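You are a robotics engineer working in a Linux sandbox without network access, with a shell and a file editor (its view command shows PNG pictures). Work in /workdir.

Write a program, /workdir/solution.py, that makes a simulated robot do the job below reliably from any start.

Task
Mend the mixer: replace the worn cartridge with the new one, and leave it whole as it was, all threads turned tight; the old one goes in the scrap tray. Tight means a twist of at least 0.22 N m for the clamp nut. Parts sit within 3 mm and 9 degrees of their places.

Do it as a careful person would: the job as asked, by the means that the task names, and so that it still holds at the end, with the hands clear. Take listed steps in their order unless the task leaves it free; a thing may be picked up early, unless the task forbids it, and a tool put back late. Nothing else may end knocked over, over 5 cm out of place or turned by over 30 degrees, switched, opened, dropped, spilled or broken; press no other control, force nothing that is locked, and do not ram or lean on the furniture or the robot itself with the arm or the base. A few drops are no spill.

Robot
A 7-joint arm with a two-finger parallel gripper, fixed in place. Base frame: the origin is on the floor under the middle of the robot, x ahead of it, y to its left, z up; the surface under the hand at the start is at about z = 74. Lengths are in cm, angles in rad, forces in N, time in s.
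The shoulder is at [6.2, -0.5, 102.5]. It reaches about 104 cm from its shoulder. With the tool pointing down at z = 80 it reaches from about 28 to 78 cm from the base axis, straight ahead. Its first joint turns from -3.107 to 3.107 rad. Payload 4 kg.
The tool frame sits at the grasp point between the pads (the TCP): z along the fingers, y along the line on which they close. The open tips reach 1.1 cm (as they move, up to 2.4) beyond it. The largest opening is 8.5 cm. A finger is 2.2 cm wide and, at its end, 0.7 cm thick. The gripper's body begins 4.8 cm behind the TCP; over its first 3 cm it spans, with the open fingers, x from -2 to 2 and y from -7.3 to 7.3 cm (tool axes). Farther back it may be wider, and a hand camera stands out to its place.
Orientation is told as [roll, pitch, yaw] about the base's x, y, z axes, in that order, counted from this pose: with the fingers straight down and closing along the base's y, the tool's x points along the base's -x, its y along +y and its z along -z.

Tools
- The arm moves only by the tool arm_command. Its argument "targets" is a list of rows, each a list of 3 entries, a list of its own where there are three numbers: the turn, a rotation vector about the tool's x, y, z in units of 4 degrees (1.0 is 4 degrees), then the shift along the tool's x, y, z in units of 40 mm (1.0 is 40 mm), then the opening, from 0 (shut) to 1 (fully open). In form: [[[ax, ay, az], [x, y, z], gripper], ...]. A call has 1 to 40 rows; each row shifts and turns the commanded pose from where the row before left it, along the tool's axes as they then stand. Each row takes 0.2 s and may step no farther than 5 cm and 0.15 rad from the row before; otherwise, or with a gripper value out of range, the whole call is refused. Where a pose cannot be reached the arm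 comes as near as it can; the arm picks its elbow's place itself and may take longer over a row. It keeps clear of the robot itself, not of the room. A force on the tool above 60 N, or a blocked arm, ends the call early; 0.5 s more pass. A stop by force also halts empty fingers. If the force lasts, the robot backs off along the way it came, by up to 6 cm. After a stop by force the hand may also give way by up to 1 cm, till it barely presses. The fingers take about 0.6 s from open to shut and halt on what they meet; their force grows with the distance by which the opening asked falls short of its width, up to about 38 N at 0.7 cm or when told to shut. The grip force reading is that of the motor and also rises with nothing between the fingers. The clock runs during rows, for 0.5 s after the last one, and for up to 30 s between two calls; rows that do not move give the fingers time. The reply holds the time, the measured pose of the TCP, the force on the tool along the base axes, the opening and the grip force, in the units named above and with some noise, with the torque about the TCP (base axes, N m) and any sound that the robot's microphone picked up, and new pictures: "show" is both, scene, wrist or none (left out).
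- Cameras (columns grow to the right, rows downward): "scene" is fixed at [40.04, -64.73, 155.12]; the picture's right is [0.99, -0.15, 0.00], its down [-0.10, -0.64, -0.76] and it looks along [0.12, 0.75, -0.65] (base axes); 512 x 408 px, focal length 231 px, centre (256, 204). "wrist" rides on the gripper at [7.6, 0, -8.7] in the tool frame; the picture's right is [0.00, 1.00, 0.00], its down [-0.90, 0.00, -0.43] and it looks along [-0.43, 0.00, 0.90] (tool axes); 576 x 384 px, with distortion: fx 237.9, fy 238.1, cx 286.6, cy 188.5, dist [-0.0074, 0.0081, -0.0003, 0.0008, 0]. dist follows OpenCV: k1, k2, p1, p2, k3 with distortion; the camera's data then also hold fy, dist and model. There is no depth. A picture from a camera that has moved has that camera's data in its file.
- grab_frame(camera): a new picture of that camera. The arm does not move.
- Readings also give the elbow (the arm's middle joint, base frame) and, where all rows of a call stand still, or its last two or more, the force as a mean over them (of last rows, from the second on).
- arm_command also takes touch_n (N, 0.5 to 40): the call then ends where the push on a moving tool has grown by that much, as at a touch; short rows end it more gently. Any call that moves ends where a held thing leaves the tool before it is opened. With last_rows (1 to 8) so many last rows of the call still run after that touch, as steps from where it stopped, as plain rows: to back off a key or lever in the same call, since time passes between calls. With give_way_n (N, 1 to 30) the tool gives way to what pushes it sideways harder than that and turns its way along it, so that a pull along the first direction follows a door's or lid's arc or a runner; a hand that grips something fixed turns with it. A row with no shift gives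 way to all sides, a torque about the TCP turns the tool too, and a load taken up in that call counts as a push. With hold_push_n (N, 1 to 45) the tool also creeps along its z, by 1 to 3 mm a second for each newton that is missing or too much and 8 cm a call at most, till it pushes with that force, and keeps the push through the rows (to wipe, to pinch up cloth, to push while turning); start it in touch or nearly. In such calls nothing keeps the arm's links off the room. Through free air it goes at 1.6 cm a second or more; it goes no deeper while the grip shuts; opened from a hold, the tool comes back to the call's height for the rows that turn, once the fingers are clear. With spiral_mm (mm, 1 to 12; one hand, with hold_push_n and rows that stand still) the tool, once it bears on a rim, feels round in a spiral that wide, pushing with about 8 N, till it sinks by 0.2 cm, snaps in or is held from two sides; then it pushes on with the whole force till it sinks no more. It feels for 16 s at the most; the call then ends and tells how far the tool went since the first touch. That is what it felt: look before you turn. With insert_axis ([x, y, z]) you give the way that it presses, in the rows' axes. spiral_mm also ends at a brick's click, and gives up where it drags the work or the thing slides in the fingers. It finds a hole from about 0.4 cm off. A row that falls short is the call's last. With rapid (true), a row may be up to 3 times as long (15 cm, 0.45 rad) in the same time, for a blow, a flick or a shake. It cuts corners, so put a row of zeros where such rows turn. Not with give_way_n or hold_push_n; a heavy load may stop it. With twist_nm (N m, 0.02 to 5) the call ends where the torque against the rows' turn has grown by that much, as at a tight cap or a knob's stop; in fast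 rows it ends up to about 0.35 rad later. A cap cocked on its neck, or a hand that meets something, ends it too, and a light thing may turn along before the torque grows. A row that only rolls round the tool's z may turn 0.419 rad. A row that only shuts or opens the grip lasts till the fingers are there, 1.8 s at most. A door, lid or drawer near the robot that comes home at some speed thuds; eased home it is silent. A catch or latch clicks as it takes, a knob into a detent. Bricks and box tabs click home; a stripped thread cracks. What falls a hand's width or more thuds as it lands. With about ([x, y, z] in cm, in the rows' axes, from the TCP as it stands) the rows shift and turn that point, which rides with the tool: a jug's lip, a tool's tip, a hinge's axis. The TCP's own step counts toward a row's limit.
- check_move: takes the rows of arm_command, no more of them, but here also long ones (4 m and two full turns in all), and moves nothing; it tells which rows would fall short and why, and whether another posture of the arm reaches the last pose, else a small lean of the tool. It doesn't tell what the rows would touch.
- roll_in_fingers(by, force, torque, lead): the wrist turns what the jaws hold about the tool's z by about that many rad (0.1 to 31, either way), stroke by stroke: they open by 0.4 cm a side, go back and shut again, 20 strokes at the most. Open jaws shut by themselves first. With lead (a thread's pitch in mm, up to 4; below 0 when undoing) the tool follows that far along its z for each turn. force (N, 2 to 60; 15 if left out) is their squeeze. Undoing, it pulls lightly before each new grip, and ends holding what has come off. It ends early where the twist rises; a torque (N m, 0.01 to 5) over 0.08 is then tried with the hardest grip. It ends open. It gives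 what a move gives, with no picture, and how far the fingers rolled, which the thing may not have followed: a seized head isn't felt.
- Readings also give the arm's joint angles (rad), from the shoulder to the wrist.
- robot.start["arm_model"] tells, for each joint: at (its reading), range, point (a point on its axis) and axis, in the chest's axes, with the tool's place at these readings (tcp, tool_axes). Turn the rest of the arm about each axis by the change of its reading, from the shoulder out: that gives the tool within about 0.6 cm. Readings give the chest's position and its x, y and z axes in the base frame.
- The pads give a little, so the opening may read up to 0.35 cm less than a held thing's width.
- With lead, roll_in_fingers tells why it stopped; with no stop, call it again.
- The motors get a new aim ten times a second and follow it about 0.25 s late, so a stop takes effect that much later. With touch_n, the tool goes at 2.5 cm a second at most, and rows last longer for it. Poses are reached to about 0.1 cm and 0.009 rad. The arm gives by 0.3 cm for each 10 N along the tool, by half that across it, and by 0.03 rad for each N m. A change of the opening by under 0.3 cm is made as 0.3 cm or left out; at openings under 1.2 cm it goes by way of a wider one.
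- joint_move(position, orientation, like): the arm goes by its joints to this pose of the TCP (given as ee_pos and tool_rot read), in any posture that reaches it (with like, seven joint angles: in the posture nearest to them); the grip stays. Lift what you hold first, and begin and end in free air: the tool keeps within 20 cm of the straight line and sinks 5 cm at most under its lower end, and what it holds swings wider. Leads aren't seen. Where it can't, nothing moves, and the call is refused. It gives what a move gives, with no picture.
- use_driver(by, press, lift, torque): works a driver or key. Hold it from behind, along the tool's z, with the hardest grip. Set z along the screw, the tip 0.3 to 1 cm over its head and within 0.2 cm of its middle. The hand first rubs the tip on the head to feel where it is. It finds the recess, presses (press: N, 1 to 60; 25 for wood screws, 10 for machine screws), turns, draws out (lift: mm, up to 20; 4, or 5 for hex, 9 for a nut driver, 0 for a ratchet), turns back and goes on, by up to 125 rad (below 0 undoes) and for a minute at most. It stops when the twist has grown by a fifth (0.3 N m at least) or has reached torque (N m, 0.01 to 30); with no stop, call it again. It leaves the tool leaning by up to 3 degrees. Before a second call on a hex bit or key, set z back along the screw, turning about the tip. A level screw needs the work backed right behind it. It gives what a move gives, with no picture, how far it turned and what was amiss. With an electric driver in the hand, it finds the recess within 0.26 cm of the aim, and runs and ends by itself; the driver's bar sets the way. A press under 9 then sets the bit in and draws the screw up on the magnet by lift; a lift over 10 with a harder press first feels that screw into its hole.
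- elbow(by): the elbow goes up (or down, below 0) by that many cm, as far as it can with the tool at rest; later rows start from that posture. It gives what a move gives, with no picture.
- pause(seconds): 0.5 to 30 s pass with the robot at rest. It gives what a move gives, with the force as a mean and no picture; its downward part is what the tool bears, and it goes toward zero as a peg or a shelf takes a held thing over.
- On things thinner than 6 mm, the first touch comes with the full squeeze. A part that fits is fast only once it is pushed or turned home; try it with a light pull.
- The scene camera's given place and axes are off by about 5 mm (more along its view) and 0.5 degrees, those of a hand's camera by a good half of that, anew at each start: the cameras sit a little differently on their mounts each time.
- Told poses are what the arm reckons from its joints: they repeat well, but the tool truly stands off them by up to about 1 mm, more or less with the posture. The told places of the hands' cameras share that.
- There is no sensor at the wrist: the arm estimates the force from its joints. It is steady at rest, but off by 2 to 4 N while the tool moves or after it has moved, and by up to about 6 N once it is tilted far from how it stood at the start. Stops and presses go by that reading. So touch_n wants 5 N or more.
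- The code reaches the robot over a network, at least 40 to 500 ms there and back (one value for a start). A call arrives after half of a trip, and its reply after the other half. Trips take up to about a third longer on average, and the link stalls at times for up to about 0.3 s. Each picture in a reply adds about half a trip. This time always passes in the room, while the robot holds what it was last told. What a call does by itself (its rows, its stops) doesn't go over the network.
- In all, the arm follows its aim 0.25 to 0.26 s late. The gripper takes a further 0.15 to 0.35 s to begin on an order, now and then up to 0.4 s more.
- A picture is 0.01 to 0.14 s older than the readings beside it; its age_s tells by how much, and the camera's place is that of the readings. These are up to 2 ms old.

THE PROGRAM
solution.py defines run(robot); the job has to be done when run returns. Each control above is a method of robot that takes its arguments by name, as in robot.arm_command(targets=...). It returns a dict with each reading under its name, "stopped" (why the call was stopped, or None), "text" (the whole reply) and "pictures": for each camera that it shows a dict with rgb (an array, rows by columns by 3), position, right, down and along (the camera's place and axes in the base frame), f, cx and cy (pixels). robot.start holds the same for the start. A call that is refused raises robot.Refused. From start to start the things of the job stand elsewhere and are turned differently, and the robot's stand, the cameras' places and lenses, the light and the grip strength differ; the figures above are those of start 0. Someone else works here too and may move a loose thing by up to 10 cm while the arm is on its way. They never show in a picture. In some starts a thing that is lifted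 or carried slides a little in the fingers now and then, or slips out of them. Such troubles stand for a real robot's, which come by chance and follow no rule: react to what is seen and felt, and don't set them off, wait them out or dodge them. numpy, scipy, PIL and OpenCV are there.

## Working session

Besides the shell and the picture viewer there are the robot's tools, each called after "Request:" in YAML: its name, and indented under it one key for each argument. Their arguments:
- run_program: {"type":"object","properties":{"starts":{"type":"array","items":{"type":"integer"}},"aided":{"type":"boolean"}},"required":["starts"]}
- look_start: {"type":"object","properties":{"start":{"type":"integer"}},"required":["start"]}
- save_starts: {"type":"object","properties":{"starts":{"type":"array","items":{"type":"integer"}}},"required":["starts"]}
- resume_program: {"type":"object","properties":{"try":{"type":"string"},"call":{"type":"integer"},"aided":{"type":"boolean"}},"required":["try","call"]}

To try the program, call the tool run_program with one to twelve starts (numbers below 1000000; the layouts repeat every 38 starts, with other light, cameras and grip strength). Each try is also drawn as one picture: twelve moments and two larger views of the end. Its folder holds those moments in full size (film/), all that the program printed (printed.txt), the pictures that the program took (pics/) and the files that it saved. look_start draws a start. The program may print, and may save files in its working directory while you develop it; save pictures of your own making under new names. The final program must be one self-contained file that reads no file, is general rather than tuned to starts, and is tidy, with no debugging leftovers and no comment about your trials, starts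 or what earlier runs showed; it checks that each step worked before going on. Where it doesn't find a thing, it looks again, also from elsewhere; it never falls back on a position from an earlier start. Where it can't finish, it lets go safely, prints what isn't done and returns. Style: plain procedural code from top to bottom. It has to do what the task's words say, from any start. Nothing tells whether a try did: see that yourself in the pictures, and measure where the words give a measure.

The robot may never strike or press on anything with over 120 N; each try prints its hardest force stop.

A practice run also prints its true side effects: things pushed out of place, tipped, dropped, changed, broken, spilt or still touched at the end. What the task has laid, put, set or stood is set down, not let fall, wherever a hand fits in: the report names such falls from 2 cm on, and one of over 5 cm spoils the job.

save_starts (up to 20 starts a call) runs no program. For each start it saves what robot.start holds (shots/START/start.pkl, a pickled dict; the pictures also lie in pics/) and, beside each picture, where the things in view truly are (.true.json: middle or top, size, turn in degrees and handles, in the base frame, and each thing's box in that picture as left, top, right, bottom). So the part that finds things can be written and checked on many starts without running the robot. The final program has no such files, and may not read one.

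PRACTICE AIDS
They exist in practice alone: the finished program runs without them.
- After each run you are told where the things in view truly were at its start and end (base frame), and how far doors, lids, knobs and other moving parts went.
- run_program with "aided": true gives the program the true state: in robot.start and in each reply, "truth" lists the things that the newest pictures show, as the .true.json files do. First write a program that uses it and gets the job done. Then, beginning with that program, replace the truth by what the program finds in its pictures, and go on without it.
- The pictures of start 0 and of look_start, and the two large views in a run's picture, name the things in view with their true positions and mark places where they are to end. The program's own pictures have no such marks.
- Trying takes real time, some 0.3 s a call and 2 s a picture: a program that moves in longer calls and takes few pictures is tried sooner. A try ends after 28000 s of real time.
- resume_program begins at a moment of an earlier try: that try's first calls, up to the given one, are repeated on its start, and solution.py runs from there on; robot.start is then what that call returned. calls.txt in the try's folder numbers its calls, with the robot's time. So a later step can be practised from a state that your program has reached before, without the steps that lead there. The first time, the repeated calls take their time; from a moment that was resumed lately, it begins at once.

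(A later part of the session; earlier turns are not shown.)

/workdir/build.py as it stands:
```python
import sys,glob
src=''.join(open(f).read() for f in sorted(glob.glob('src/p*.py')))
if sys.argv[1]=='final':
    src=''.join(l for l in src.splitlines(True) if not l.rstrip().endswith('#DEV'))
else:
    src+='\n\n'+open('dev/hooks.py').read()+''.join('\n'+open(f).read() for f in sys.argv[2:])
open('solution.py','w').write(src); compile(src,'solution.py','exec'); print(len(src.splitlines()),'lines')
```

```bash
cd /workdir && cat src/p3_arm.py src/p4_plan.py
```

```text
# ---------------------------------------------------------------- the arm

class Setback(Exception):
    """A step has not worked, and may be tried again."""


def hand_at(position, yaw, pitch=0.0, roll=0.0):
    tool = rigid(shift=position)
    tool[:3, :3] = Rotation.from_euler('xyz', [roll, pitch, yaw]).as_matrix() * [-1, 1, -1]
    return tool


def coordinates(tool, twist=0.0):
    """Position, yaw, pitch and roll of a tool pose, the yaw unwound to suit that twist of the last joint."""
    roll, pitch, yaw = Rotation.from_matrix(tool[:3, :3] * [-1, 1, -1]).as_euler('xyz')
    middle = bearing(tool[:3, 3]) + np.pi + twist
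    return np.array([*tool[:3, 3], middle + wrap(yaw - middle), pitch, roll])


def measured():
    return hand_at(state.reading['ee_pos'], *state.reading['tool_rot'][::-1])


def turn_of(pose):
    return Rotation.from_matrix(pose[:3, :3]).as_rotvec()


def note(reply, aim=None):
    """Keeps a reply, and the estimate of the commanded pose, from which the next rows will count."""
    state.reading = dict(reply, ee_pos=reply['ee_pos'] - state.sag * UP)
    if aim is None or reply['stopped'] or norm(state.reading['ee_pos'] - aim[:3, 3]) > 0.2:
        state.aim = measured()
    else:
        error = inv(aim) @ measured()
        state.aim = aim @ rigid(0.35 * turn_of(error), 0.35 * error[:3, 3])
    log_reply(reply)  #DEV
    return reply['stopped']


def command(steps, aim, **options):
    """Sends steps of the tool, and gives the reason if they were stopped. Notices a load that slips out."""
    rows = [[list(np.degrees(turn_of(step)) / 4), list(step[:3, 3] / 4), state.opening / 8.5] for step in steps]
    stopped = note(state.robot.arm_command(targets=rows, **options), aim)
    load = state.load
    if load and ('left the tool' in (stopped or '') or state.reading['width'] < 0.7 * load.width):
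        state.load = None
        note(state.robot.pause(seconds=3))
        if state.reading['width'] > 0.2:        # the fingers have caught it again, or shut on the stem above it
            set_down(load.width)
        raise Setback(f'the {load.name} has slipped')
    return stopped


def move(tool, step=3.0, **guard):
    """Goes straight to a pose; with a guard, tells whether that has stopped the tool on the way."""
    for _ in range(6):
        start, end = coordinates(state.aim, state.reading['joint angles'][6]), coordinates(tool)
        if abs(wrap(end[3] - start[3])) < 0.05:
            end[3] = start[3] + wrap(end[3] - start[3])
        count = int(max(norm((end - start)[:3]) / step, norm((end - start)[3:]) / 0.14)) + 1
        poses = [hand_at(point[:3], *point[3:]) for point in np.linspace(start, end, count + 1)[:41]]
        stopped = command([inv(a) @ b for a, b in zip(poses, poses[1:])], poses[-1], **guard)
        if stopped and 'left the tool' not in stopped:
            if guard:
                return True
            raise Setback(f'the arm was stopped: {stopped}')
        if not stopped and count <= 40 and norm((state.aim - tool)[:3, 3]) < 0.5:
            return False
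    raise Setback('the arm does not get to its aim')


def stay(rows, **options):
    return command([np.eye(4)] * rows, state.aim, **options)


def aloft(tool, height=TRAVEL):
    return shifted(tool, max(0, TABLE + height - tool[2, 3]) * UP)


def drawn_back(tool, by=DRAW_BACK):
    return shifted(tool, -by * tool[:3, 2])


def strain(tool):
    """How awkward a pose of the tool is for the arm; infinite if it can't take it, draw back and rise from it."""
    wrists = np.array([tool, drawn_back(tool), aloft(tool)])[:, :3, 3] - HAND * tool[:3, 2] - SHOULDER
    span, out = norm(wrists, axis=1), norm(wrists[:, :2], axis=1)
    if out.min() < 24 or span.max() > UPPER_ARM + FOREARM - 0.5:
        return np.inf
    at_wrist = np.arccos((span ** 2 + FOREARM ** 2 - UPPER_ARM ** 2) / (2 * span * FOREARM))
    slope = np.arcsin(wrists[:, 2] / span) - at_wrist           # of the forearm, with the elbow up
    x, y, z = (np.column_stack([wrists[:, :2] * (np.cos(slope) / out)[:, None], np.sin(slope)]) @ tool[:3, :3]).T
    yaw = wrap(heading(tool) - bearing(tool[:3, 3]))
    twist, bend = max(abs(yaw), *abs(yaw + wrap(np.arctan2(y, x) - yaw))), np.arccos(z)
    return twist ** 2 / 4 + lean_of(tool) ** 2 if twist < 2.7 and bend.min() > 0.3 and bend.max() < 1.92 else np.inf


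def within_reach(tool):
    """A pose, drawn toward the shoulder as far as the arm needs."""
    while strain(tool) == np.inf and reach_of(tool[:3, 3]) > 55:
        tool = shifted(tool, -0.5 * level(bearing(tool[:3, 3])))
    return tool


def upright(tool, height):
    """A pose at a height over this one, with the hand hanging straight down."""
    return within_reach(hand_at(aloft(tool, height)[:3, 3], coordinates(tool)[3]))


def travel(tool, opening=None, height=TRAVEL):
    """Rises to a height, and goes over a pose at that height. On the way the hand hangs straight down."""
    if state.aim[2, 3] < TABLE + height - 0.3:
        move(aloft(state.aim, height), step=2)
    if opening is not None:
        state.opening = opening
    for end in (state.aim, tool):
        if lean_of(end) > 0.35:
            move(upright(end, height))
    move(aloft(tool, height))


def height_over(tool):
    return state.reading['ee_pos'][2] - tool[2, 3]


def lower(tool, beyond=0.0):
    """Feels its way down to a pose, or a little beyond it; gives how far above the pose it has stopped.

    The force is only an estimate, so a touch short of the pose has to be felt twice at the same height.
    """
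    if height_over(tool) > 5:
        move(shifted(tool, 4 * UP), step=0.5, touch_n=10)
    touch = np.inf
    while move(shifted(tool, -beyond * UP), step=0.25, touch_n=6) and 0.25 < height_over(tool) < touch - 0.15:
        touch = height_over(tool)
        log('   early touch', round(touch, 2))  #DEV
    return height_over(tool)


def fingertips(opening):
    """How far the fingertips reach beyond the TCP."""
    return np.interp(opening, [0, 4, 5.5, 8.5], [2.4, 2.3, 2.06, 1.1])


def clearing(width):
    """The opening with which the fingers pass over a thing."""
    return width + 2.4


def grasp(name, tool, pose, width, up):
    """Lowers the hand onto a part, shuts it and checks the width. `up` is the way the part is to be put down."""
    state.failed.append(tool)
    if lower(tool) > 0.5:
        raise Setback(f'the fingers meet something on the way down to the {name}')
    error = (inv(measured()) @ tool)[:3, 3] * [1, 0, 1]         # across the jaws, the part centres itself
    state.opening = 0
    stay(2)
    if not -0.3 < state.reading['width'] - width < 0.17:
        let_go(width)
        raise Setback(f'the fingers have missed the {name}')
    state.load = SimpleNamespace(name=name, held=shifted(inv(tool) @ pose, error), up=up, met=0,
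                                 width=min(width, state.reading['width']))
    state.failed.pop()
    state.poses.pop(name, None)
    state.handled.add(name)


def let_go(width):
    state.load, state.opening = None, clearing(width)
    stay(2)


def set_down(width):
    """Lowers what is in the fingers onto whatever is under it, and lets it go."""
    state.load = None
    lower(shifted(state.aim, (TABLE - state.aim[2, 3]) * UP))
    let_go(width)


# ---------------------------------------------------------------- the map of the table, and plans

def things():
    """Name, shape and pose of all that stands on the table."""
    stack = [(OTHER, corners) for name, high in state.mounted.items()
             for _, corners in raised(PARTS[name].shape, PARTS[name].seat + high)]
    others = [(name, PARTS[name].shape, pose) for name, pose in state.poses.items()]
    return [('mixer', PLATE + BODY + stack, state.mixer)] + others


def seat_of(name):
    return shifted(state.mixer, PARTS[name].seat * UP)


def middle_of(name, pose):
    return apply(pose, corners_of(PARTS[name].shape)).mean(axis=0)


def cells(points):
    return (points[..., :2] - state.mixer[:2, 3] + MAP_HALF) / MAP_CELL


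def read_map(grid, points):
    columns, rows = np.clip(np.round(cells(points)).astype(int), 0, len(grid) - 1).T
    return grid[rows, columns]


def distances(mask):
    """How far each cell of a mask is from its edge, in cells."""
    return cv2.distanceTransform(np.uint8(mask), cv2.DIST_L2, 5)


def height_map(without=None, below=np.inf):
    """How high things stand on each cell, leaving out one of them and all that only begins above a height.

    What has never shown as bare table is taken to rise steeply.
    """
    solids = [(name, apply(pose, corners)) for name, shape, pose in things() for _, corners in shape]
    known = np.uint8(state.bare)
    for _, points in solids:
        fill(known, cells(points), 1)
    heights = np.clip(2 * (distances(known == 0) * MAP_CELL - 0.7), 0, 27)
    for name, points in sorted(solids, key=lambda solid: solid[1][:, 2].max()):
        if name != without and points[:, 2].min() < TABLE + below:
            fill(heights, cells(points), float(points[:, 2].max() - TABLE))
    return cv2.dilate(heights, np.ones((3, 3)))


def tray_margin(points):
    """How far inside the tray's walls a point is, or the outermost of several."""
    if 'scrap tray' not in state.poses:
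        return -np.inf
    return np.min([5.1, 6.1] - abs(apply(inv(state.poses['scrap tray']), points)[..., :2]))


def grounded(place):
    """The point under a place on the table, the tray's floor or the mixer's plate."""
    on_plate = max(abs(apply(inv(state.mixer), place)[:2] + [0.5, 0])) < 5
    return np.array([place[0], place[1], TABLE + PLATE_TOP * on_plate + TRAY_FLOOR * (tray_margin(place) > 0)])


def under_spout(name, pose):
    x, y, _ = apply(inv(state.mixer) @ pose, corners_of(PARTS[name].shape)).T
    return y.min() < 1.8 and y.max() > -1.8 and x.min() < -2 and x.max() > -12


def hand_points(width):
    """Points on the hand, in the tool's frame, as it closes on or opens from that width."""
    half = clearing(width) / 2
    sections = [(z, 1.1, width / 2, half + 0.7) for z in (fingertips(width), 1.2, 0.4, -0.4)]
    sections += [(-1.3, 1.1, half, half + 1.5), (-2.1, 1.25, half, half + 2.2), (-3, 1.4, half, half + 3),
                 (-3.9, 1.7, half, half + 3.5), (-4.8, 2, 0, 5.6 + 0.4 * half), (-6.3, 2, 0, 7), (-7.8, 2, 0, 7.3)]
    fingers = [(x, side * y, z) for z, wide, inner, outer in sections for side in (-1, 1)
               for x in (-wide, 0, wide) for y in np.linspace(inner, outer, 4)]
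    camera = list(product((5, 7.6, 10.3), (-2.5, 0, 2.5), (-7.6, -11)))
    wrist = drum((4, -7.8), (4.6, -12), (4.6, -17), (4.8, -22), (4.8, -28))[::3]
    return np.vstack([fingers, camera, wrist])


def clearance(tool, hand, heights):
    points = apply(tool, hand)
    return np.min(points[:, 2] - TABLE - read_map(heights, points), initial=np.inf)


def grips(way, pose, tilts, heights):
    """The poses of the tool that grip a part, each with the part's pose as that grip sees it."""
    centre, tips = apply(pose, way.centre), hand_points(way.width)[:24]
    for spin, flip, tilt in product(turns(way.spins), (0, np.pi), tilts):
        spun = pose @ rigid(spin * UP)
        across = spun[:3, :3] @ way.across
        tool = drawn_back(hand_at(centre, np.arctan2(-across[0], across[1]) + flip, tilt), way.depth)
        tool = shifted(tool, max(0, 0.2 - clearance(tool, tips, heights)) * UP)
        deep_enough = apply(tool, tips)[:, 2].min() < centre[2] - 0.25
        if deep_enough and all(norm(tool - failed) > 0.3 for failed in state.failed):
            yield tool, pose if way.then is None else spun


def carrying_height(tool):
    """How high the load is carried to a pose: low, if it comes from the table and the way is clear."""
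    if state.aim[2, 3] > TABLE + LOW - 1:
        return TRAVEL
    load, heights = state.load, cv2.dilate(height_map(), np.ones((7, 7)))
    points = np.vstack([hand_points(load.width), apply(load.held, corners_of(PARTS[load.name].shape))])
    stations = [aloft(state.aim, LOW), upright(state.aim, LOW), upright(tool, LOW), aloft(tool, LOW)]
    path = np.vstack([np.linspace(coordinates(a), coordinates(b), 30) for a, b in zip(stations, stations[1:])])
    clear = all(clearance(hand_at(point[:3], *point[3:]), points, heights) > 1.5 for point in path)
    return LOW if clear else TRAVEL


def on_table(name, up):
    """Poses in which a part can be put down, each with a cost.

    A good spot is in easy reach, has room round it, and the way to it leads over no other thing.
    The upper parts of the mixer lie farther out, since they come off first and go back last.
    """
    shape, room = PARTS[name].shape, distances(height_map(name) == 0) * MAP_CELL
    start, spots = state.poses.get(name, state.aim)[:3, 3], table_grid(state.mixer[:3, 3], 42, 3).reshape(-1, 3)
    crossing = np.mean([read_map(room, places) < 2.5 for places in np.linspace(start, spots, 30)], axis=0)
    costs = (np.maximum(abs(norm((spots - SHOULDER)[:, :2], axis=1) - 54) - 10, 0) / 5
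             - np.minimum(read_map(room, spots), 10) / 3
             + crossing * norm((spots - start)[:, :2], axis=1) / 8
             + abs(norm(spots - state.mixer[:3, 3], axis=1) - 8 * len(state.mounted)) / 20)
    goals = []
    for spot in np.argsort(costs)[:40]:
        for turn, pose in enumerate(resting(shape, up, spots[spot], heading(state.mixer) + turns(12))):
            if read_map(room, apply(pose, corners_of(shape))).min() > 2.5:
                goals.append((costs[spot] - costs.min() + 0.4 * (turn > 0), pose))
    return goals


def in_tray(name, up):
    """Poses in which a part can be put into the scrap tray, each with a cost."""
    shape, middle = PARTS[name].shape, state.poses['scrap tray'][:3, 3]
    poses = [pose for spot in table_grid(middle, 4, 1).reshape(-1, 3)
             for pose in resting(shape, up, grounded(spot), heading(state.mixer) + turns(12))]
    margins = [tray_margin(apply(pose, corners_of(shape))) for pose in poses]
    widest = max(margins)
    return [(widest - margin, pose) for margin, pose in zip(margins, poses) if margin > 1]


def best_goal(goals, held, hand, heights):
    """(cost, pose) of the goal that is easiest to get to with a part held like this; the cost may be infinite."""
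    tools = [pose @ inv(held) for _, pose in goals]
    costs = [cost + strain(tool) for (cost, _), tool in zip(goals, tools)]
    for index in np.argsort(costs):
        if heights is None or all(clearance(drawn_back(tools[index], by), hand, heights) > 0.05
                                  for by in (0, DRAW_BACK / 2, DRAW_BACK)):
            return costs[index], goals[index][1]
    return np.inf, None


def plan(name, way, pose, goals, mounting=False):
    """The easiest grip on a part that can take it to one of the goals, or None."""
    if under_spout(name, pose):
        return None
    tilts = [0] if mounting else np.radians([0, 12, -12, 24, -24, 35, -35, 45, -45, 55, -55])
    hand, heights = hand_points(way.width), height_map(name)
    least, best = np.inf, None
    for tool, seen in sorted(grips(way, pose, tilts, heights), key=lambda grip: strain(grip[0])):
        if strain(tool) < least and clearance(tool, hand, heights) > 0.05:
            cost, goal = best_goal(goals, inv(tool) @ seen, hand, None if mounting else heights)
            if strain(tool) + cost < least:
                least, best = strain(tool) + cost, SimpleNamespace(tool=tool, width=way.width, pose=seen, goal=goal)
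    return best


def plan_onward(name, way, pose):
    """The plan that takes a part to where it belongs, or turns it toward upright first; or None."""
    if name == 'worn cartridge':
        return plan(name, way, pose, in_tray(name, way.up))
    if way.then is not None:
        return plan(name, way, pose, on_table(name, way.then))
    return plan(name, way, pose, [(0, seat_of(name))], mounting=True)


def plan_shift(name, way, pose):
    """The plan that takes a part, as it lies, to a place and heading from which it can go onward; or None."""
    for grip in (way, *way.spares):
        goals = on_table(name, way.up)
        while choice := plan(name, grip, pose, goals):
            if plan_onward(name, way, choice.goal):
                return choice
            goals = [(cost, goal) for cost, goal in goals if norm((goal - choice.goal) / [1, 1, 1, 15]) > 0.6]
    return None


def plan_draw(name, way, pose):
    """A leaning grip on a part, and a pose outside from which the hand can slide in low and out again; or None."""
    hand, heights, floors = hand_points(way.width), height_map(name), height_map(name, HEADROOM)
    tools = [tool for tool, _ in grips(way, pose, np.radians([24, -24, 35, -35, 45, -45, 55, -55]), floors)]
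    for length, tool in product((4, 6, 8), sorted(tools, key=strain)):
        out, low = -length * unit(tool[:3, 2] * [1, 1, 0]), apply(tool, hand)[:, 2] < TABLE + HEADROOM
        path = [shifted(tool, share * out) for share in np.linspace(0, 1, length + 1)]
        if (max(map(strain, path)) < np.inf and not under_spout(name, shifted(pose, 0.8 * out))
                and clearance(path[-1], hand, heights) > 0.05
                and all(min(clearance(tool, hand[low], floors), clearance(tool, hand[~low], heights)) > 0.05
                        for tool in path)):
            return path
    return None


def plan_push(name, pose):
    """The tool's poses for a push with the shut fingers that gives a part most room, or None."""
    points, hand, heights = apply(pose, corners_of(PARTS[name].shape)), hand_points(0), height_map(name)
    middle, room = points.mean(axis=0), distances(heights == 0)
    for toward in sorted(map(level, turns(12)), key=lambda toward: -read_map(room, points + 5 * toward).min()):
        behind = max((middle - points) @ toward) + 2
        for tilt, yaw in product((0, 0.35, -0.35), turns(12)):
            tool = drawn_back(hand_at([*middle[:2], TABLE + 0.6], yaw, tilt), fingertips(0))
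            path = [shifted(tool, along * toward) for along in np.linspace(-behind, 3, 5)]
            if all(strain(tool) < np.inf and clearance(tool, hand, heights) > 0.05 for tool in path):
                return path
    return None
```

```bash
cd /workdir && cat src/p5_look.py src/p6_job.py
```

```text
# ---------------------------------------------------------------- looking for things

def snap():
    return prepared(state.robot.grab_frame(camera='wrist')['pictures']['wrist'])


def map_colours(view):
    return sample(view['colours'], project(view, table_grid(state.mixer[:3, 3], MAP_HALF, MAP_CELL)), UNSEEN)


def note_bare(view):
    state.bare |= cv2.morphologyEx(np.uint8(map_colours(view) == GREEN), cv2.MORPH_OPEN, np.ones((3, 3))) > 0


def look(name):
    """A view in which all known things but this one, and all that is much larger than a part, count as table."""
    view = snap()
    note_bare(view)
    colours, known = view['colours'], things()
    spout = apply(state.mixer, SPOUT)
    if in_front(view, spout):
        fill(view['hidden'], project(view, spout), 1)
    if state.load:
        known.append((None, PARTS[state.load.name].shape, measured() @ state.load.held))
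    for colour, points in [(colour, apply(pose, corners)) for other, shape, pose in known if other != name
                           for colour, corners in shape]:
        if in_front(view, points):
            area = np.zeros_like(colours)
            fill(area, project(view, points), 1)
            area = cv2.dilate(area, np.ones((5, 5))) > 0
            colours[area & (colours == colour if colour in (SLATE, RED) else colours != UNSEEN)] = GREEN
    radius = 4.5 * view['f'] / (eye_of(view)[2] - TABLE)
    bulk = distances(distances(~np.isin(colours, (GREEN, RED))) < radius) < radius + 3
    colours[bulk & (colours != GREEN)] = UNSEEN
    return view


def look_from(name, place, height, yaw, pitch=0.0):
    """Looks from over a place, or from as near to it as reach and room allow."""
    tool, heights = within_reach(hand_at([place[0], place[1], TABLE + height], yaw, pitch)), height_map()
    while reach_of(tool[:3, 3]) > 40 and clearance(tool, hand_points(6), heights) < 0.5:
        tool = shifted(tool, -level(bearing(place)))
    travel(tool, 8.5)
    return look(name)


def identify(views, name, place, axis):
    """How a part lies that is near a place in the views: its way, its pose and the merit of the fit.

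    A part that was laid on its side with its axis along `axis` is taken not to have swapped ends.
    """
    part, sights = PARTS[name], []
    for way in part.rests:
        headings, pose = heading(state.mixer) + turns(1 if way.spins == 12 else 36), rigid(shift=place)
        for radius, cell in ((7, 0.25), (1, 0.1)):
            poses = [pose for pose in resting(part.shape, way.up, grounded(pose[:3, 3]), headings)
                     if pose[:2, 2] @ axis > -0.6]
            _, pose = max((match(view, part.shape, poses, radius, cell) for view in views), key=itemgetter(0))
        share, pose = fit(views, part.shape, pose, ON_TABLE, slide=9 * under_spout(name, pose))
        colour = np.mean([max(0, match(view, part.shape, [pose], 0.1, 0.1)[0]) for view in views])
        sights.append(SimpleNamespace(way=way, pose=pose, merit=share * np.sqrt(colour), views=views))
        log('   way', np.round(way.up, 1), round(share, 2), round(colour, 2), np.round(pose[:2, 3], 2))  #DEV
    return max(sights, key=attrgetter('merit'))


def inspect(name, place, axis):
    """Looks at a place from straight above and from one side, and again if the part is off the middle."""
    for _ in range(3):
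        out = bearing(place)
        side = 1.5 * np.sign(out - bearing(state.mixer[:3, 3]))
        views = [look_from(name, place - 7.6 * level(out), TRAVEL, out + np.pi),
                 look_from(name, place, TRAVEL, out + np.pi + side)]
        sight = identify(views, name, place, axis)
        middle = middle_of(name, sight.pose)
        if sight.merit < 0.1 or norm((middle - place)[:2]) < 3:
            break
        place = middle
    return sight


def likely_places(name, last):
    """Where a part was last, the patches of its colour in one wide view after another, and under the spout."""
    if last is not None:
        yield middle_of(name, last)
    grid = table_grid(state.mixer[:3, 3], MAP_HALF, MAP_CELL)
    for swing, out in ((0, 50), (0, 36), (-0.45, 50), (0.45, 50), (0, 62), (-0.8, 40), (0.8, 40)):
        toward = bearing(state.mixer[:3, 3]) + swing
        view = look_from(name, SHOULDER + out * level(toward), 34, toward + np.pi, 0.2)
        count, _, sizes, middles = cv2.connectedComponentsWithStats(
            np.uint8(map_colours(view) == PARTS[name].shape[0][0]))
        for patch in sorted(range(1, count), key=lambda patch: -sizes[patch, 4])[:3]:
            place = grid[round(middles[patch, 1]), round(middles[patch, 0])]
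            if sizes[patch, 4] * MAP_CELL ** 2 > 3 and 22 < reach_of(place) < 90:
                yield place + (eye_of(view) - place) * 1.5 / (eye_of(view) - place)[2]
    yield apply(state.mixer, (-9.5, 0, 0))


def find(name):
    """Looks for a part on the table until it shows plainly; gives the best sight of it, or None."""
    last, tried, best = state.poses.pop(name, None), [], SimpleNamespace(merit=0)
    for place in likely_places(name, last):
        if all(norm((place - other)[:2]) > 3 for other in tried):
            tried.append(place)
            sight = inspect(name, place, np.zeros(2) if last is None else last[:2, 2])
            log_sight(name, sight)  #DEV
            best = max(best, sight, key=attrgetter('merit'))
            if best.merit > 0.5:
                break
    if best.merit < 0.3:
        return None
    state.poses[name] = best.pose
    return best


def survey_mixer(shape, stations):
    """Fits the mixer's pose and the camera's place on its mount to views from several sides."""
    views = []
    for turn, height, back in stations:
        yaw = bearing(state.mixer[:3, 3]) + np.pi + turn
        move(within_reach(hand_at(state.mixer[:3, 3] + back * level(yaw) + height * UP, yaw)))
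        views.append(snap())
    _, pose = fit(views, shape, state.mixer, ON_TABLE, slide=7, calibrate=True)
    share, state.mixer = fit(views, shape, pose, ON_TABLE, calibrate=True)
    log_mixer(share)  #DEV
    return share, views


def find_mixer():
    """Looks for the mixer's base plate from high up, beginning where the first pictures show the red tray."""
    pictures = state.robot.start['pictures']
    firsts = [prepared(pictures['scene'], fingers=False), prepared(pictures['wrist'])]
    disc = drum((5.7, 0), (5.7, 1))
    _, tray = max((match(view, [(RED, disc)], [rigid(shift=(40, 0, TABLE))], 110, 1) for view in firsts),
                  key=itemgetter(0))
    for swing in (0.2, -0.3, 0.7, -0.8, 1.2):
        toward = bearing(tray[:3, 3]) + swing
        tool = hand_at([*(SHOULDER + 48 * level(toward))[:2], TABLE + 35], toward + np.pi, 0.3)
        try:
            note(state.robot.joint_move(position=list(tool[:3, 3]), orientation=[0, 0.3, wrap(toward + np.pi)],
                                        like=[toward, 0.4, 0, 1.3, 0, 1.3, 0]))
        except state.robot.Refused:
            move(tool)
        views = [snap()]
        score, pose = match(views[0], [(SLATE, disc)], [rigid(shift=(*eye_of(views[0])[:2], TABLE))], 45, 0.5)
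        log('plate', round(score, 2), np.round(pose[:2, 3], 1))  #DEV
        for height, least in ((30, 0.1), (22, 0.15)):
            toward, out = bearing(pose[:3, 3]), reach_of(pose[:3, 3])
            if score > least and 35 < out < 80:
                move(hand_at([*(SHOULDER + min(out - 7.6, 62) * level(toward))[:2], TABLE + height], toward + np.pi))
                views.append(snap())
                score, pose = match(views[-1], MIXER, resting(MIXER, UP, pose[:3, 3], turns(72)), 7, 0.25)
                log('mixer', round(score, 2), np.round(pose[:2, 3], 1), round(heading(pose), 2))  #DEV
        if score < 0.25 or len(views) < 3:
            continue
        state.mixer = pose
        share, near = survey_mixer(MIXER, [(0, 20, 7.6), (1.6, 20, 7.6), (1.6, 19, 0), (0, 19, 0),
                                           (-1.6, 19, 0), (-1.6, 20, 7.6)])
        if share > 0.25:
            state.bare = np.zeros(map_colours(views[0]).shape, bool)
            for view in views + near:
                note_bare(view)
            return True
        state.camera = np.eye(4)
    raise Setback('the mixer is not in sight')


# ---------------------------------------------------------------- handling the parts

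def pick_up(name, sight, choice):
    """Grips a part on the table as planned, after one more look from close by."""
    shape, tool, pose = PARTS[name].shape, choice.tool, choice.pose
    log_plan(name, tool, pose, choice.goal)  #DEV
    travel(tool, clearing(choice.width))
    move(shifted(tool, 7 * UP), step=0.5, touch_n=10)
    view = snap()
    share, _ = fit([view], shape, pose, ON_TABLE)
    log('   hover share', round(share, 2))  #DEV
    if share < 0.45 * sight.merit:
        raise Setback(f'the {name} is no longer where it was')
    _, better = fit(sight.views + [view], shape, pose, ON_TABLE)
    grasp(name, better @ inv(pose) @ tool, better, choice.width, choice.goal[2, :3])
    log_load('picked')  #DEV


def put_down(goal):
    """Sets the load down in a pose, if a last look shows that the place is still as it was."""
    load = state.load
    shape, tool = PARTS[load.name].shape, goal @ inv(load.held)
    footprint = np.zeros(state.bare.shape, np.uint8)
    fill(footprint, cells(apply(goal, corners_of(shape))), 1)
    near = distances(footprint == 0) * MAP_CELL < 2.5
    height = carrying_height(tool)
    log('   carrying height', load.name, height)  #DEV
    travel(upright(tool, height), height=height)
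    if tray_margin(goal[:3, 3]) > 0:
        before = state.poses['scrap tray']
        _, now = match(look('scrap tray'), TRAY, [before], 12)
        if norm((now - before)[:3, 3]) > 1.5:
            raise Setback('the scrap tray has been moved')
    elif np.sum(near & ~np.isin(map_colours(look('')), (GREEN, UNSEEN))) * MAP_CELL ** 2 > 4:
        state.bare[near] = False
        raise Setback(f'something lies where the {load.name} was to go')
    move(aloft(tool, height))
    log_load('over goal')  #DEV
    high = lower(tool, beyond=0.8)
    log('   put down', load.name, round(high, 2))  #DEV
    if high > 2.5 and abs(high - load.met) > 0.3:       # the same height at two places is a load that hangs low
        state.bare[near], load.met = False, high
        raise Setback(f'the {load.name} meets something on the way down')
    state.poses[load.name] = goal
    let_go(load.width)
    move(drawn_back(state.aim), step=0.5, touch_n=12)


def park(goals=None):
    """Puts the load on one of these goals, or else wherever the table has room."""
    load = state.load
    for choice in (goals or [], on_table(load.name, load.up)):
        cost, goal = best_goal(choice, load.held, hand_points(load.width), height_map())
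        if cost < np.inf:
            return put_down(goal)
    raise Setback(f'there is no room for the {load.name}')


def roll_nut(angle, **options):
    return note(state.robot.roll_in_fingers(by=angle, force=30, lead=float(np.sign(angle)) * NUT_PITCH_MM, **options))


def run_nut(direction):
    """Rolls the nut along its thread until the roll stops; gives why it has, and how far the fingers rolled."""
    rolled = 0
    for _ in range(4):
        stopped = roll_nut(30 * direction, torque=NUT_TORQUE)
        rolled += state.reading['fingers rolled']
        if stopped:
            break
    return stopped or '', rolled


def unscrew(tight):
    """Breaks the gripped nut loose, runs it up its thread and grips it again."""
    load, state.load = state.load, None
    if tight:
        roll_nut(-3)
    run_nut(-1)
    stay(2)
    state.load = load


def take_off(name):
    """Takes a part off the mixer. The arm pulls harder with the hand leaning, which is used on a part that sticks."""
    way, high, nut = PARTS[name].rests[0], state.mounted.pop(name), name == 'clamp nut'
    pose, lean = shifted(seat_of(name), high * UP), 0.6 if name in state.stuck and not nut else 0
    tool = hand_at(apply(pose, way.centre) + 0.8 * lean * UP, heading(state.mixer) + np.pi, lean)
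    tool = drawn_back(tool, way.depth)
    travel(tool, clearing(way.width))
    grasp(name, tool, pose, way.width, UP)
    if nut:
        unscrew(tight=high < 0.5)
    log_load('taken')  #DEV
    if move(aloft(state.aim), step=0.25, touch_n=12 if nut else 40):
        state.stuck.add(name)
        let_go(way.width)
        raise Setback(f'the {name} has not come off')


def feel_top(name, push=0):
    """Feels for a part on the mixer with the fingertips, and presses it if asked; gives how high it sits."""
    part = PARTS[name]
    tool = hand_at(seat_of(name)[:3, 3] + (part.top + fingertips(part.straddle)) * UP, heading(state.mixer) + np.pi)
    travel(tool, part.straddle)
    stay(4)
    if lower(tool, beyond=0.6) < 0.8 and push:
        stay(8, hold_push_n=push)
    high = height_over(tool)
    log('   felt top', name, push, round(high, 2))  #DEV
    move(aloft(state.aim), step=1)
    return high


def check_seat(name, push=0):
    """Feels whether a part is on the mixer; if it is, notes how far it is from home."""
    high = feel_top(name, push)
    if high > -0.25:
        state.mounted[name] = high if high > 0.25 else 0


def mount(name):
    """Puts the part that is in the hand into its place in the mixer."""
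    part, load = PARTS[name], state.load
    tool = seat_of(name) @ inv(load.held)
    travel(tool)
    log_load('over seat')  #DEV
    high = lower(tool, beyond=0.6)
    log('   entry', name, round(high, 2))  #DEV
    log_load('touch')  #DEV
    if high > part.entry + 0.3:
        stay(10, hold_push_n=10, spiral_mm=4)
        log('   after spiral', round(height_over(tool), 2))  #DEV
    if height_over(tool) > part.entry + 0.3:
        raise Setback(f'the {name} does not go in')
    if name == 'new cartridge':
        stay(15, hold_push_n=35)
        log('   pushed', round(height_over(tool), 2))  #DEV
    if name == 'clamp nut':
        state.load = None
        stopped, rolled = run_nut(1)
        let_go(load.width)
        if 'torque asked for' not in stopped or rolled < 12:
            raise Setback('the clamp nut has not run down tight')
    let_go(load.width)
    move(aloft(state.aim), step=1)
    check_seat(name, part.push)
    if state.mounted.get(name) != 0:
        raise Setback(f'the {name} does not sit in its place')


# ---------------------------------------------------------------- the job
# Each step gives True when it is done, and may be called again after it has done a part of its work.

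def lay_out(name):
    """Has a part lying on the table or in the tray, off the mixer if it is there; gives how it lies."""
    if name in state.handled - {*state.mounted, *state.poses}:
        check_seat(name)                # a part that is lost may have stayed on the mixer
    if name in state.mounted:
        take_off(name)
        park(in_tray(name, UP) if name == 'worn cartridge' else None)
    sight = find(name)
    if not sight:
        raise Setback(f'the {name} is not in sight')
    return sight


def move_aside(name, sight):
    """Takes a part to where the hand has room for it, if it can be gripped where it is; tells whether it has."""
    choice = plan_shift(name, sight.way, sight.pose)
    if choice:
        pick_up(name, sight, choice)
        put_down(choice.goal)
    return bool(choice)


def make_room(name, sight):
    """Moves a part aside; failing that, draws or pushes it out along the table, or moves a neighbour aside."""
    if move_aside(name, sight):
        return
    neighbours = [other for other, pose in state.poses.items()
                  if other != name and tray_margin(pose[:3, 3]) < 0 and norm((pose - sight.pose)[:3, 3]) < 10]
    if under_spout(name, sight.pose) and (path := plan_draw(name, sight.way, sight.pose)):
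        log('DRAW', name, coordinates(path[0]), path[-1][:3, 3])  #DEV
        travel(path[-1], clearing(sight.way.width))
        if lower(path[-1]) < 0.5:
            move(path[0], step=0.3, touch_n=10)
            state.opening = 0
            stay(2)
            move(path[-1], step=0.3, touch_n=15)
            let_go(sight.way.width)
    elif path := plan_push(name, sight.pose):
        log('PUSH', name, coordinates(path[0]), path[-1][:3, 3])  #DEV
        travel(path[0], 0)
        if lower(path[0]) < 0.5:
            move(path[-1], step=0.3, touch_n=10)
    elif not any(move_aside(other, lay_out(other)) for other in neighbours):
        raise Setback(f'the hand cannot get at the {name}')


def scrap(name):
    """Takes a part to the scrap tray; it is done when it is seen in there."""
    lay_out('scrap tray')
    sight = lay_out(name)
    if tray_margin(middle_of(name, sight.pose)) > 1.5:
        return True
    if choice := plan_onward(name, sight.way, sight.pose):
        pick_up(name, sight, choice)
        put_down(choice.goal)
    else:
        make_room(name, sight)
    return False


def install(name):
    """Fits a part into the mixer, after standing it up or making room round it where that is needed."""
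    sight = lay_out(name)
    choice = plan_onward(name, sight.way, sight.pose)
    if not choice:
        make_room(name, sight)
        return False
    pick_up(name, sight, choice)
    if sight.way.then is not None:
        put_down(choice.goal)
        return False
    mount(name)
    return True


def gauge_height():
    """Feels the top of the whole mixer, to learn by how much the heights that the arm tells are off."""
    high = feel_top('lever', push=8)
    if abs(high) > 0.6:
        raise Setback('the top of the mixer is not felt where it is seen')
    state.sag = high
    note(state.robot.pause(seconds=0.5))
    return True


def measure_opened_mixer():
    """Measures the mixer's axis more finely, on the nut and the stem, once they show."""
    travel(hand_at(state.mixer[:3, 3], heading(state.mixer) + np.pi), 8.5)
    share, _ = survey_mixer(OPENED_MIXER, [(0, 18, 7.6), (0, 17, 0), (1.6, 17, 0), (1.6, 18, 7.6), (2.4, 17, 0),
                                           (0, 19, 0), (-1.6, 17, 0), (-1.6, 18, 7.6), (-2.4, 17, 0)])
    return share > 0.3


def persist(step, *names):
    """Calls a step until it is done; whatever is still in the hand after a setback is put down first."""
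    for _ in range(10):
        try:
            if state.load:
                park()
            if step(*names):
                return True
        except (Setback, state.robot.Refused) as setback:
            print(f'Setback: {setback}.')
            log('SETBACK', setback)  #DEV
    return False


def withdraw():
    """Sets down what is still held, and takes the hand up and away."""
    if state.load:
        set_down(state.load.width)
    toward = bearing(state.aim[:3, 3])
    travel(hand_at([*(SHOULDER + 42 * level(toward))[:2], TABLE + 32], toward + np.pi), 8.5)


def run(robot):
    stack = ['lever', 'trim dome', 'limit ring', 'clamp nut', 'worn cartridge']
    state.robot, state.opening, state.load = robot, 8.5, None
    state.camera = np.eye(4)                    # how the hand camera sits off its given place
    state.sag = 0.0                             # how much lower the tool is than the arm tells
    state.poses = {}                            # where the loose things on the table are
    state.mounted = dict.fromkeys(stack, 0)     # how high over its seat each part on the mixer sits
    state.handled = set(stack)                  # the parts that can have got onto the mixer
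    state.stuck = set()                         # the parts that have resisted a pull
    state.failed = []                           # the grips that have not worked
    note(robot.start)
    steps = [('find the mixer', find_mixer),
             ('gauge its height', gauge_height),
             ('find the scrap tray', lay_out, 'scrap tray'),
             ('find the new cartridge', lay_out, 'new cartridge'),
             ('take off the lever', lay_out, 'lever'),
             ('take off the trim dome', lay_out, 'trim dome'),
             ('measure the opened mixer', measure_opened_mixer),
             ('take off the limit ring', lay_out, 'limit ring'),
             ('unscrew the clamp nut', lay_out, 'clamp nut'),
             ('scrap the worn cartridge', scrap, 'worn cartridge'),
             ('fit the new cartridge', install, 'new cartridge'),
             ('screw the clamp nut tight', install, 'clamp nut'),
             ('fit the limit ring', install, 'limit ring'),
             ('fit the trim dome', install, 'trim dome'),
             ('fit the lever', install, 'lever')]
    while steps and persist(*steps[0][1:]):
        steps.pop(0)
    try:
        withdraw()
    except (Setback, robot.Refused) as setback:
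        print(f'The hand may not be clear: {setback}.')
    print(f'Not done: {", ".join(step[0] for step in steps)}.' if steps else 'The mixer is mended.')
```

```bash
cd /workdir && python build.py dev && ls runs | tail -30
```

```text
1299 lines
039_start5025
039_start5028
039_start5031
039_start5037
039_start5038
039_start5042
040_start37
040_start5042
040_start6000
040_start6001
040_start6002
040_start6003
040_start6004
040_start6005
040_start6006
040_start6007
040_start6008
040_start6009
041_start7000
041_start7001
041_start7002
041_start7003
041_start7004
041_start7005
041_start7006
041_start7007
041_start7008
041_start7009
041_start7010
041_start7011
```

Request:
run_program:
  starts: [7003,5038,7001,7005,7008,7010,7011,6003,5020,5027,5031,5013]
  aided: true

```text
start 7003: the program ran to its end; ended at 796 s after 269 calls; force stops 0; side effects: none; picture: runs/042_start7003/film.png
truly, at the start (base frame, cm): new cartridge middle [46.0, 1.2, 77.9], turned -50.0 degrees; mixer lever middle [59.7, 14.0, 88.6], turned -90.0 degrees; trim dome middle [62.5, 14.0, 85.2], turned -90.0 degrees; scrap tray top [69.4, 2.8, 74.4], turned 111.0 degrees
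truly, at the end (base frame, cm): mixer lever middle [59.8, 14.0, 88.6], turned -90.0 degrees; trim dome middle [62.5, 14.0, 85.2], turned -91.0 degrees; worn cartridge middle [69.5, 2.6, 78.3], turned -90.0 degrees; scrap tray top [69.4, 2.8, 74.4], turned 111.0 degrees; scrap tray middle [69.4, 2.8, 75.5], turned 111.0 degrees
The mixer is mended.

start 5038: the program ran to its end; ended at 807 s after 282 calls; force stops 0; side effects: none; picture: runs/042_start5038/film.png
truly, at the start (base frame, cm): new cartridge middle [61.4, 12.4, 77.9], turned 102.0 degrees; mixer lever middle [69.7, 19.0, 88.6], turned -90.0 degrees; trim dome middle [72.5, 19.0, 85.2], turned -90.0 degrees; scrap tray top [70.5, -11.0, 74.4], turned -90.0 degrees
truly, at the end (base frame, cm): mixer lever middle [69.8, 19.0, 88.6], turned -90.0 degrees; trim dome middle [72.5, 19.0, 85.2], turned -92.0 degrees; worn cartridge middle [70.7, -10.8, 78.3], turned -60.0 degrees; scrap tray top [70.5, -11.0, 74.4], turned -90.0 degrees
Setback: the worn cartridge has not come off.
The mixer is mended.

start 7001: the program ran to its end; ended at 775 s after 267 calls; force stops 0; side effects: none; picture: runs/042_start7001/film.png
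truly, at the start (base frame, cm): new cartridge middle [67.9, -10.4, 77.9], turned 145.0 degrees; mixer lever middle [59.7, 4.0, 88.6], turned -90.0 degrees; trim dome middle [62.5, 4.0, 85.2], turned -90.0 degrees; scrap tray top [60.5, -26.0, 74.4], turned -90.0 degrees
truly, at the end (base frame, cm): mixer lever middle [59.8, 4.0, 88.6], turned -90.0 degrees; trim dome middle [62.5, 4.0, 85.2], turned -91.0 degrees; worn cartridge middle [60.5, -26.0, 78.3], turned -120.0 degrees; scrap tray top [60.5, -26.0, 74.4], turned -90.0 degrees; scrap tray middle [60.5, -26.0, 75.5], turned -90.0 degrees
The mixer is mended.

start 7005: the program ran to its end; ended at 1019 s after 386 calls; force stops 0; side effects: none; picture: runs/042_start7005/film.png
truly, at the start (base frame, cm): new cartridge middle [53.4, -7.4, 77.9], turned -58.0 degrees; mixer lever middle [59.7, -1.0, 88.6], turned -90.0 degrees; trim dome middle [62.5, -1.0, 85.2], turned -90.0 degrees; scrap tray top [64.9, -20.3, 74.4], turned 128.0 degrees
truly, at the end (base frame, cm): mixer lever middle [59.8, -1.0, 88.6], turned -90.0 degrees; trim dome middle [62.5, -1.0, 85.2], turned -90.0 degrees; worn cartridge middle [65.1, -20.3, 78.3], turned -90.0 degrees; scrap tray top [64.9, -20.3, 74.4], turned 128.0 degrees; scrap tray middle [64.9, -20.3, 75.5], turned 128.0 degrees
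Setback: the lever has slipped.
Setback: the lever has slipped.
The mixer is mended.

start 7008: the program ran to its end; ended at 967 s after 327 calls; force stops 0; side effects: none; picture: runs/042_start7008/film.png
truly, at the start (base frame, cm): new cartridge middle [53.5, 13.3, 77.9], turned 97.0 degrees; mixer lever middle [64.7, 19.0, 88.6], turned -90.0 degrees; trim dome middle [67.5, 19.0, 85.2], turned -90.0 degrees; scrap tray top [65.5, -11.0, 74.4], turned -90.0 degrees
truly, at the end (base frame, cm): mixer lever middle [64.8, 19.1, 88.6], turned -90.0 degrees; trim dome middle [67.5, 19.0, 85.2], turned -90.0 degrees; worn cartridge middle [65.6, -10.9, 78.3], turned -90.0 degrees; scrap tray top [65.5, -11.0, 74.4], turned -90.0 degrees; scrap tray middle [65.5, -11.0, 75.5], turned -90.0 degrees
Setback: the clamp nut has slipped.
Setback: the new cartridge has slipped.
The mixer is mended.

start 7010: the program ran to its end; ended at 761 s after 266 calls; force stops 0; side effects: none; picture: runs/042_start7010/film.png
truly, at the start (base frame, cm): new cartridge middle [64.5, -8.6, 77.9], turned 52.0 degrees; mixer lever middle [59.7, 4.0, 88.6], turned -90.0 degrees; trim dome middle [62.5, 4.0, 85.2], turned -90.0 degrees; scrap tray top [60.5, -26.0, 74.4], turned -90.0 degrees
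truly, at the end (base frame, cm): mixer lever middle [59.8, 4.0, 88.6], turned -89.0 degrees; trim dome middle [62.5, 4.0, 85.2], turned -90.0 degrees; worn cartridge middle [60.5, -26.1, 78.3], turned -120.0 degrees; scrap tray top [60.5, -26.0, 74.4], turned -90.0 degrees; mixer leaflet middle [81.2, -0.5, 87.3], turned -84.0 degrees; scrap tray middle [60.5, -26.0, 75.5], turned -90.0 degrees
The mixer is mended.

start 7011: the program ran to its end; ended at 852 s after 296 calls; force stops 0; side effects: none; picture: runs/042_start7011/film.png
truly, at the start (base frame, cm): new cartridge middle [67.1, -8.2, 77.9], turned -84.0 degrees; mixer lever middle [64.7, 4.0, 88.6], turned -90.0 degrees; trim dome middle [67.5, 4.0, 85.2], turned -90.0 degrees; scrap tray top [65.5, -26.0, 74.4], turned -90.0 degrees
truly, at the end (base frame, cm): mixer lever middle [64.8, 4.0, 88.6], turned -90.0 degrees; trim dome middle [67.5, 4.0, 85.2], turned -67.0 degrees; worn cartridge middle [65.6, -26.1, 78.3], turned -120.0 degrees; scrap tray top [65.5, -26.0, 74.4], turned -90.0 degrees
Setback: the trim dome is no longer where it was.
Setback: the trim dome has slipped.
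The mixer is mended.

start 6003: the program ran to its end; ended at 761 s after 266 calls; force stops 0; side effects: none; picture: runs/042_start6003/film.png
truly, at the start (base frame, cm): new cartridge middle [72.2, -10.2, 77.9], turned 9.0 degrees; mixer lever middle [64.7, 4.0, 88.6], turned -90.0 degrees; trim dome middle [67.5, 4.0, 85.2], turned -90.0 degrees; scrap tray top [65.5, -26.0, 74.4], turned -90.0 degrees
truly, at the end (base frame, cm): mixer lever middle [64.8, 4.0, 88.6], turned -90.0 degrees; trim dome middle [67.5, 4.0, 85.2], turned -89.0 degrees; worn cartridge middle [65.4, -26.2, 78.3], turned -120.0 degrees; scrap tray top [65.5, -26.0, 74.4], turned -90.0 degrees
The mixer is mended.

start 5020: the program ran to its end; ended at 797 s after 300 calls; force stops 0; side effects: none; picture: runs/042_start5020/film.png
truly, at the start (base frame, cm): new cartridge middle [54.3, -20.7, 77.9], turned 83.0 degrees; mixer lever middle [59.7, 4.0, 88.6], turned -90.0 degrees; trim dome middle [62.5, 4.0, 85.2], turned -90.0 degrees; scrap tray top [69.4, -12.3, 74.4], turned 177.0 degrees
truly, at the end (base frame, cm): mixer lever middle [59.8, 4.0, 88.6], turned -90.0 degrees; trim dome middle [62.5, 4.0, 85.2], turned -89.0 degrees; worn cartridge middle [69.7, -12.4, 78.3], turned -150.0 degrees; scrap tray top [69.4, -12.3, 74.4], turned 177.0 degrees; scrap tray middle [69.4, -12.3, 75.5], turned 177.0 degrees
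Setback: the fingers have missed the clamp nut.
Setback: the limit ring has slipped.
The mixer is mended.

start 5027: the program ran to its end; ended at 506 s after 220 calls; force stops 0; side effects: mx worn was dropped, not set down; picture: runs/042_start5027/film.png
truly, at the start (base frame, cm): new cartridge middle [46.0, 1.2, 77.9], turned -50.0 degrees; mixer lever middle [59.7, 14.0, 88.6], turned -90.0 degrees; trim dome middle [62.5, 14.0, 85.2], turned -90.0 degrees; scrap tray top [69.4, 2.8, 74.4], turned 111.0 degrees
truly, at the end (base frame, cm): new cartridge middle [46.0, 1.2, 77.9], turned -50.0 degrees; limit ring middle [44.4, 23.1, 74.5], turned -90.0 degrees; mixer lever middle [44.9, -15.8, 75.8], turned -90.0 degrees; clamp nut middle [62.5, 32.1, 74.9], turned 83.0 degrees; trim dome middle [50.6, 35.2, 75.7], turned -90.0 degrees; worn cartridge middle [67.8, 10.9, 76.8], turned 116.0 degrees; scrap tray top [69.6, 2.5, 74.4], turned 112.0 degrees; scrap tray middle [69.6, 2.5, 75.5], turned 112.0 degrees
Setback: the worn cartridge has slipped.
Setback: the hand cannot get at the worn cartridge.
Setback: the hand cannot get at the worn cartridge.
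Setback: the hand cannot get at the worn cartridge.
Setback: the hand cannot get at the worn cartridge.
Setback: the hand cannot get at the worn cartridge.
Setback: the hand cannot get at the worn cartridge.
Setback: the hand cannot get at the worn cartridge.
Setback: the hand cannot get at the worn cartridge.
Setback: the hand cannot get at the worn cartridge.
Not done: scrap the worn cartridge, fit the new cartridge, screw the clamp nut tight, fit the limit ring, fit the trim dome, fit the lever.

start 5031: the program ran to its end; ended at 1141 s after 412 calls; force stops 0; side effects: none; picture: runs/042_start5031/film.png
truly, at the start (base frame, cm): new cartridge middle [70.8, -18.7, 77.9], turned 84.0 degrees; mixer lever middle [64.7, 4.0, 88.6], turned -90.0 degrees; trim dome middle [67.5, 4.0, 85.2], turned -90.0 degrees; scrap tray top [55.8, -11.1, 74.4], turned 37.0 degrees
truly, at the end (base frame, cm): mixer lever middle [64.8, 4.0, 88.6], turned -90.0 degrees; trim dome middle [67.5, 4.0, 85.2], turned -89.0 degrees; worn cartridge middle [56.1, -11.1, 78.3], turned -120.0 degrees; scrap tray top [55.8, -11.1, 74.4], turned 37.0 degrees; scrap tray middle [55.8, -11.1, 75.5], turned 37.0 degrees
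Setback: the lever has slipped.
The mixer is mended.

start 5013: the program ran to its end; ended at 876 s after 317 calls; force stops 0; side effects: none; picture: runs/042_start5013/film.png
truly, at the start (base frame, cm): new cartridge middle [78.4, -9.8, 77.9], turned -162.0 degrees; mixer lever middle [69.7, -1.0, 88.6], turned -90.0 degrees; trim dome middle [72.5, -1.0, 85.2], turned -90.0 degrees; scrap tray top [64.7, -23.5, 74.4], turned 154.0 degrees
truly, at the end (base frame, cm): mixer lever middle [69.8, -1.0, 88.6], turned -90.0 degrees; trim dome middle [72.5, -1.0, 85.2], turned -91.0 degrees; worn cartridge middle [64.7, -23.4, 78.3], turned -60.0 degrees; scrap tray top [64.7, -23.5, 74.4], turned 154.0 degrees; scrap tray middle [64.7, -23.5, 75.5], turned 154.0 degrees
Setback: the worn cartridge has not come off.
Setback: the fingers have missed the clamp nut.
The mixer is mended.
```

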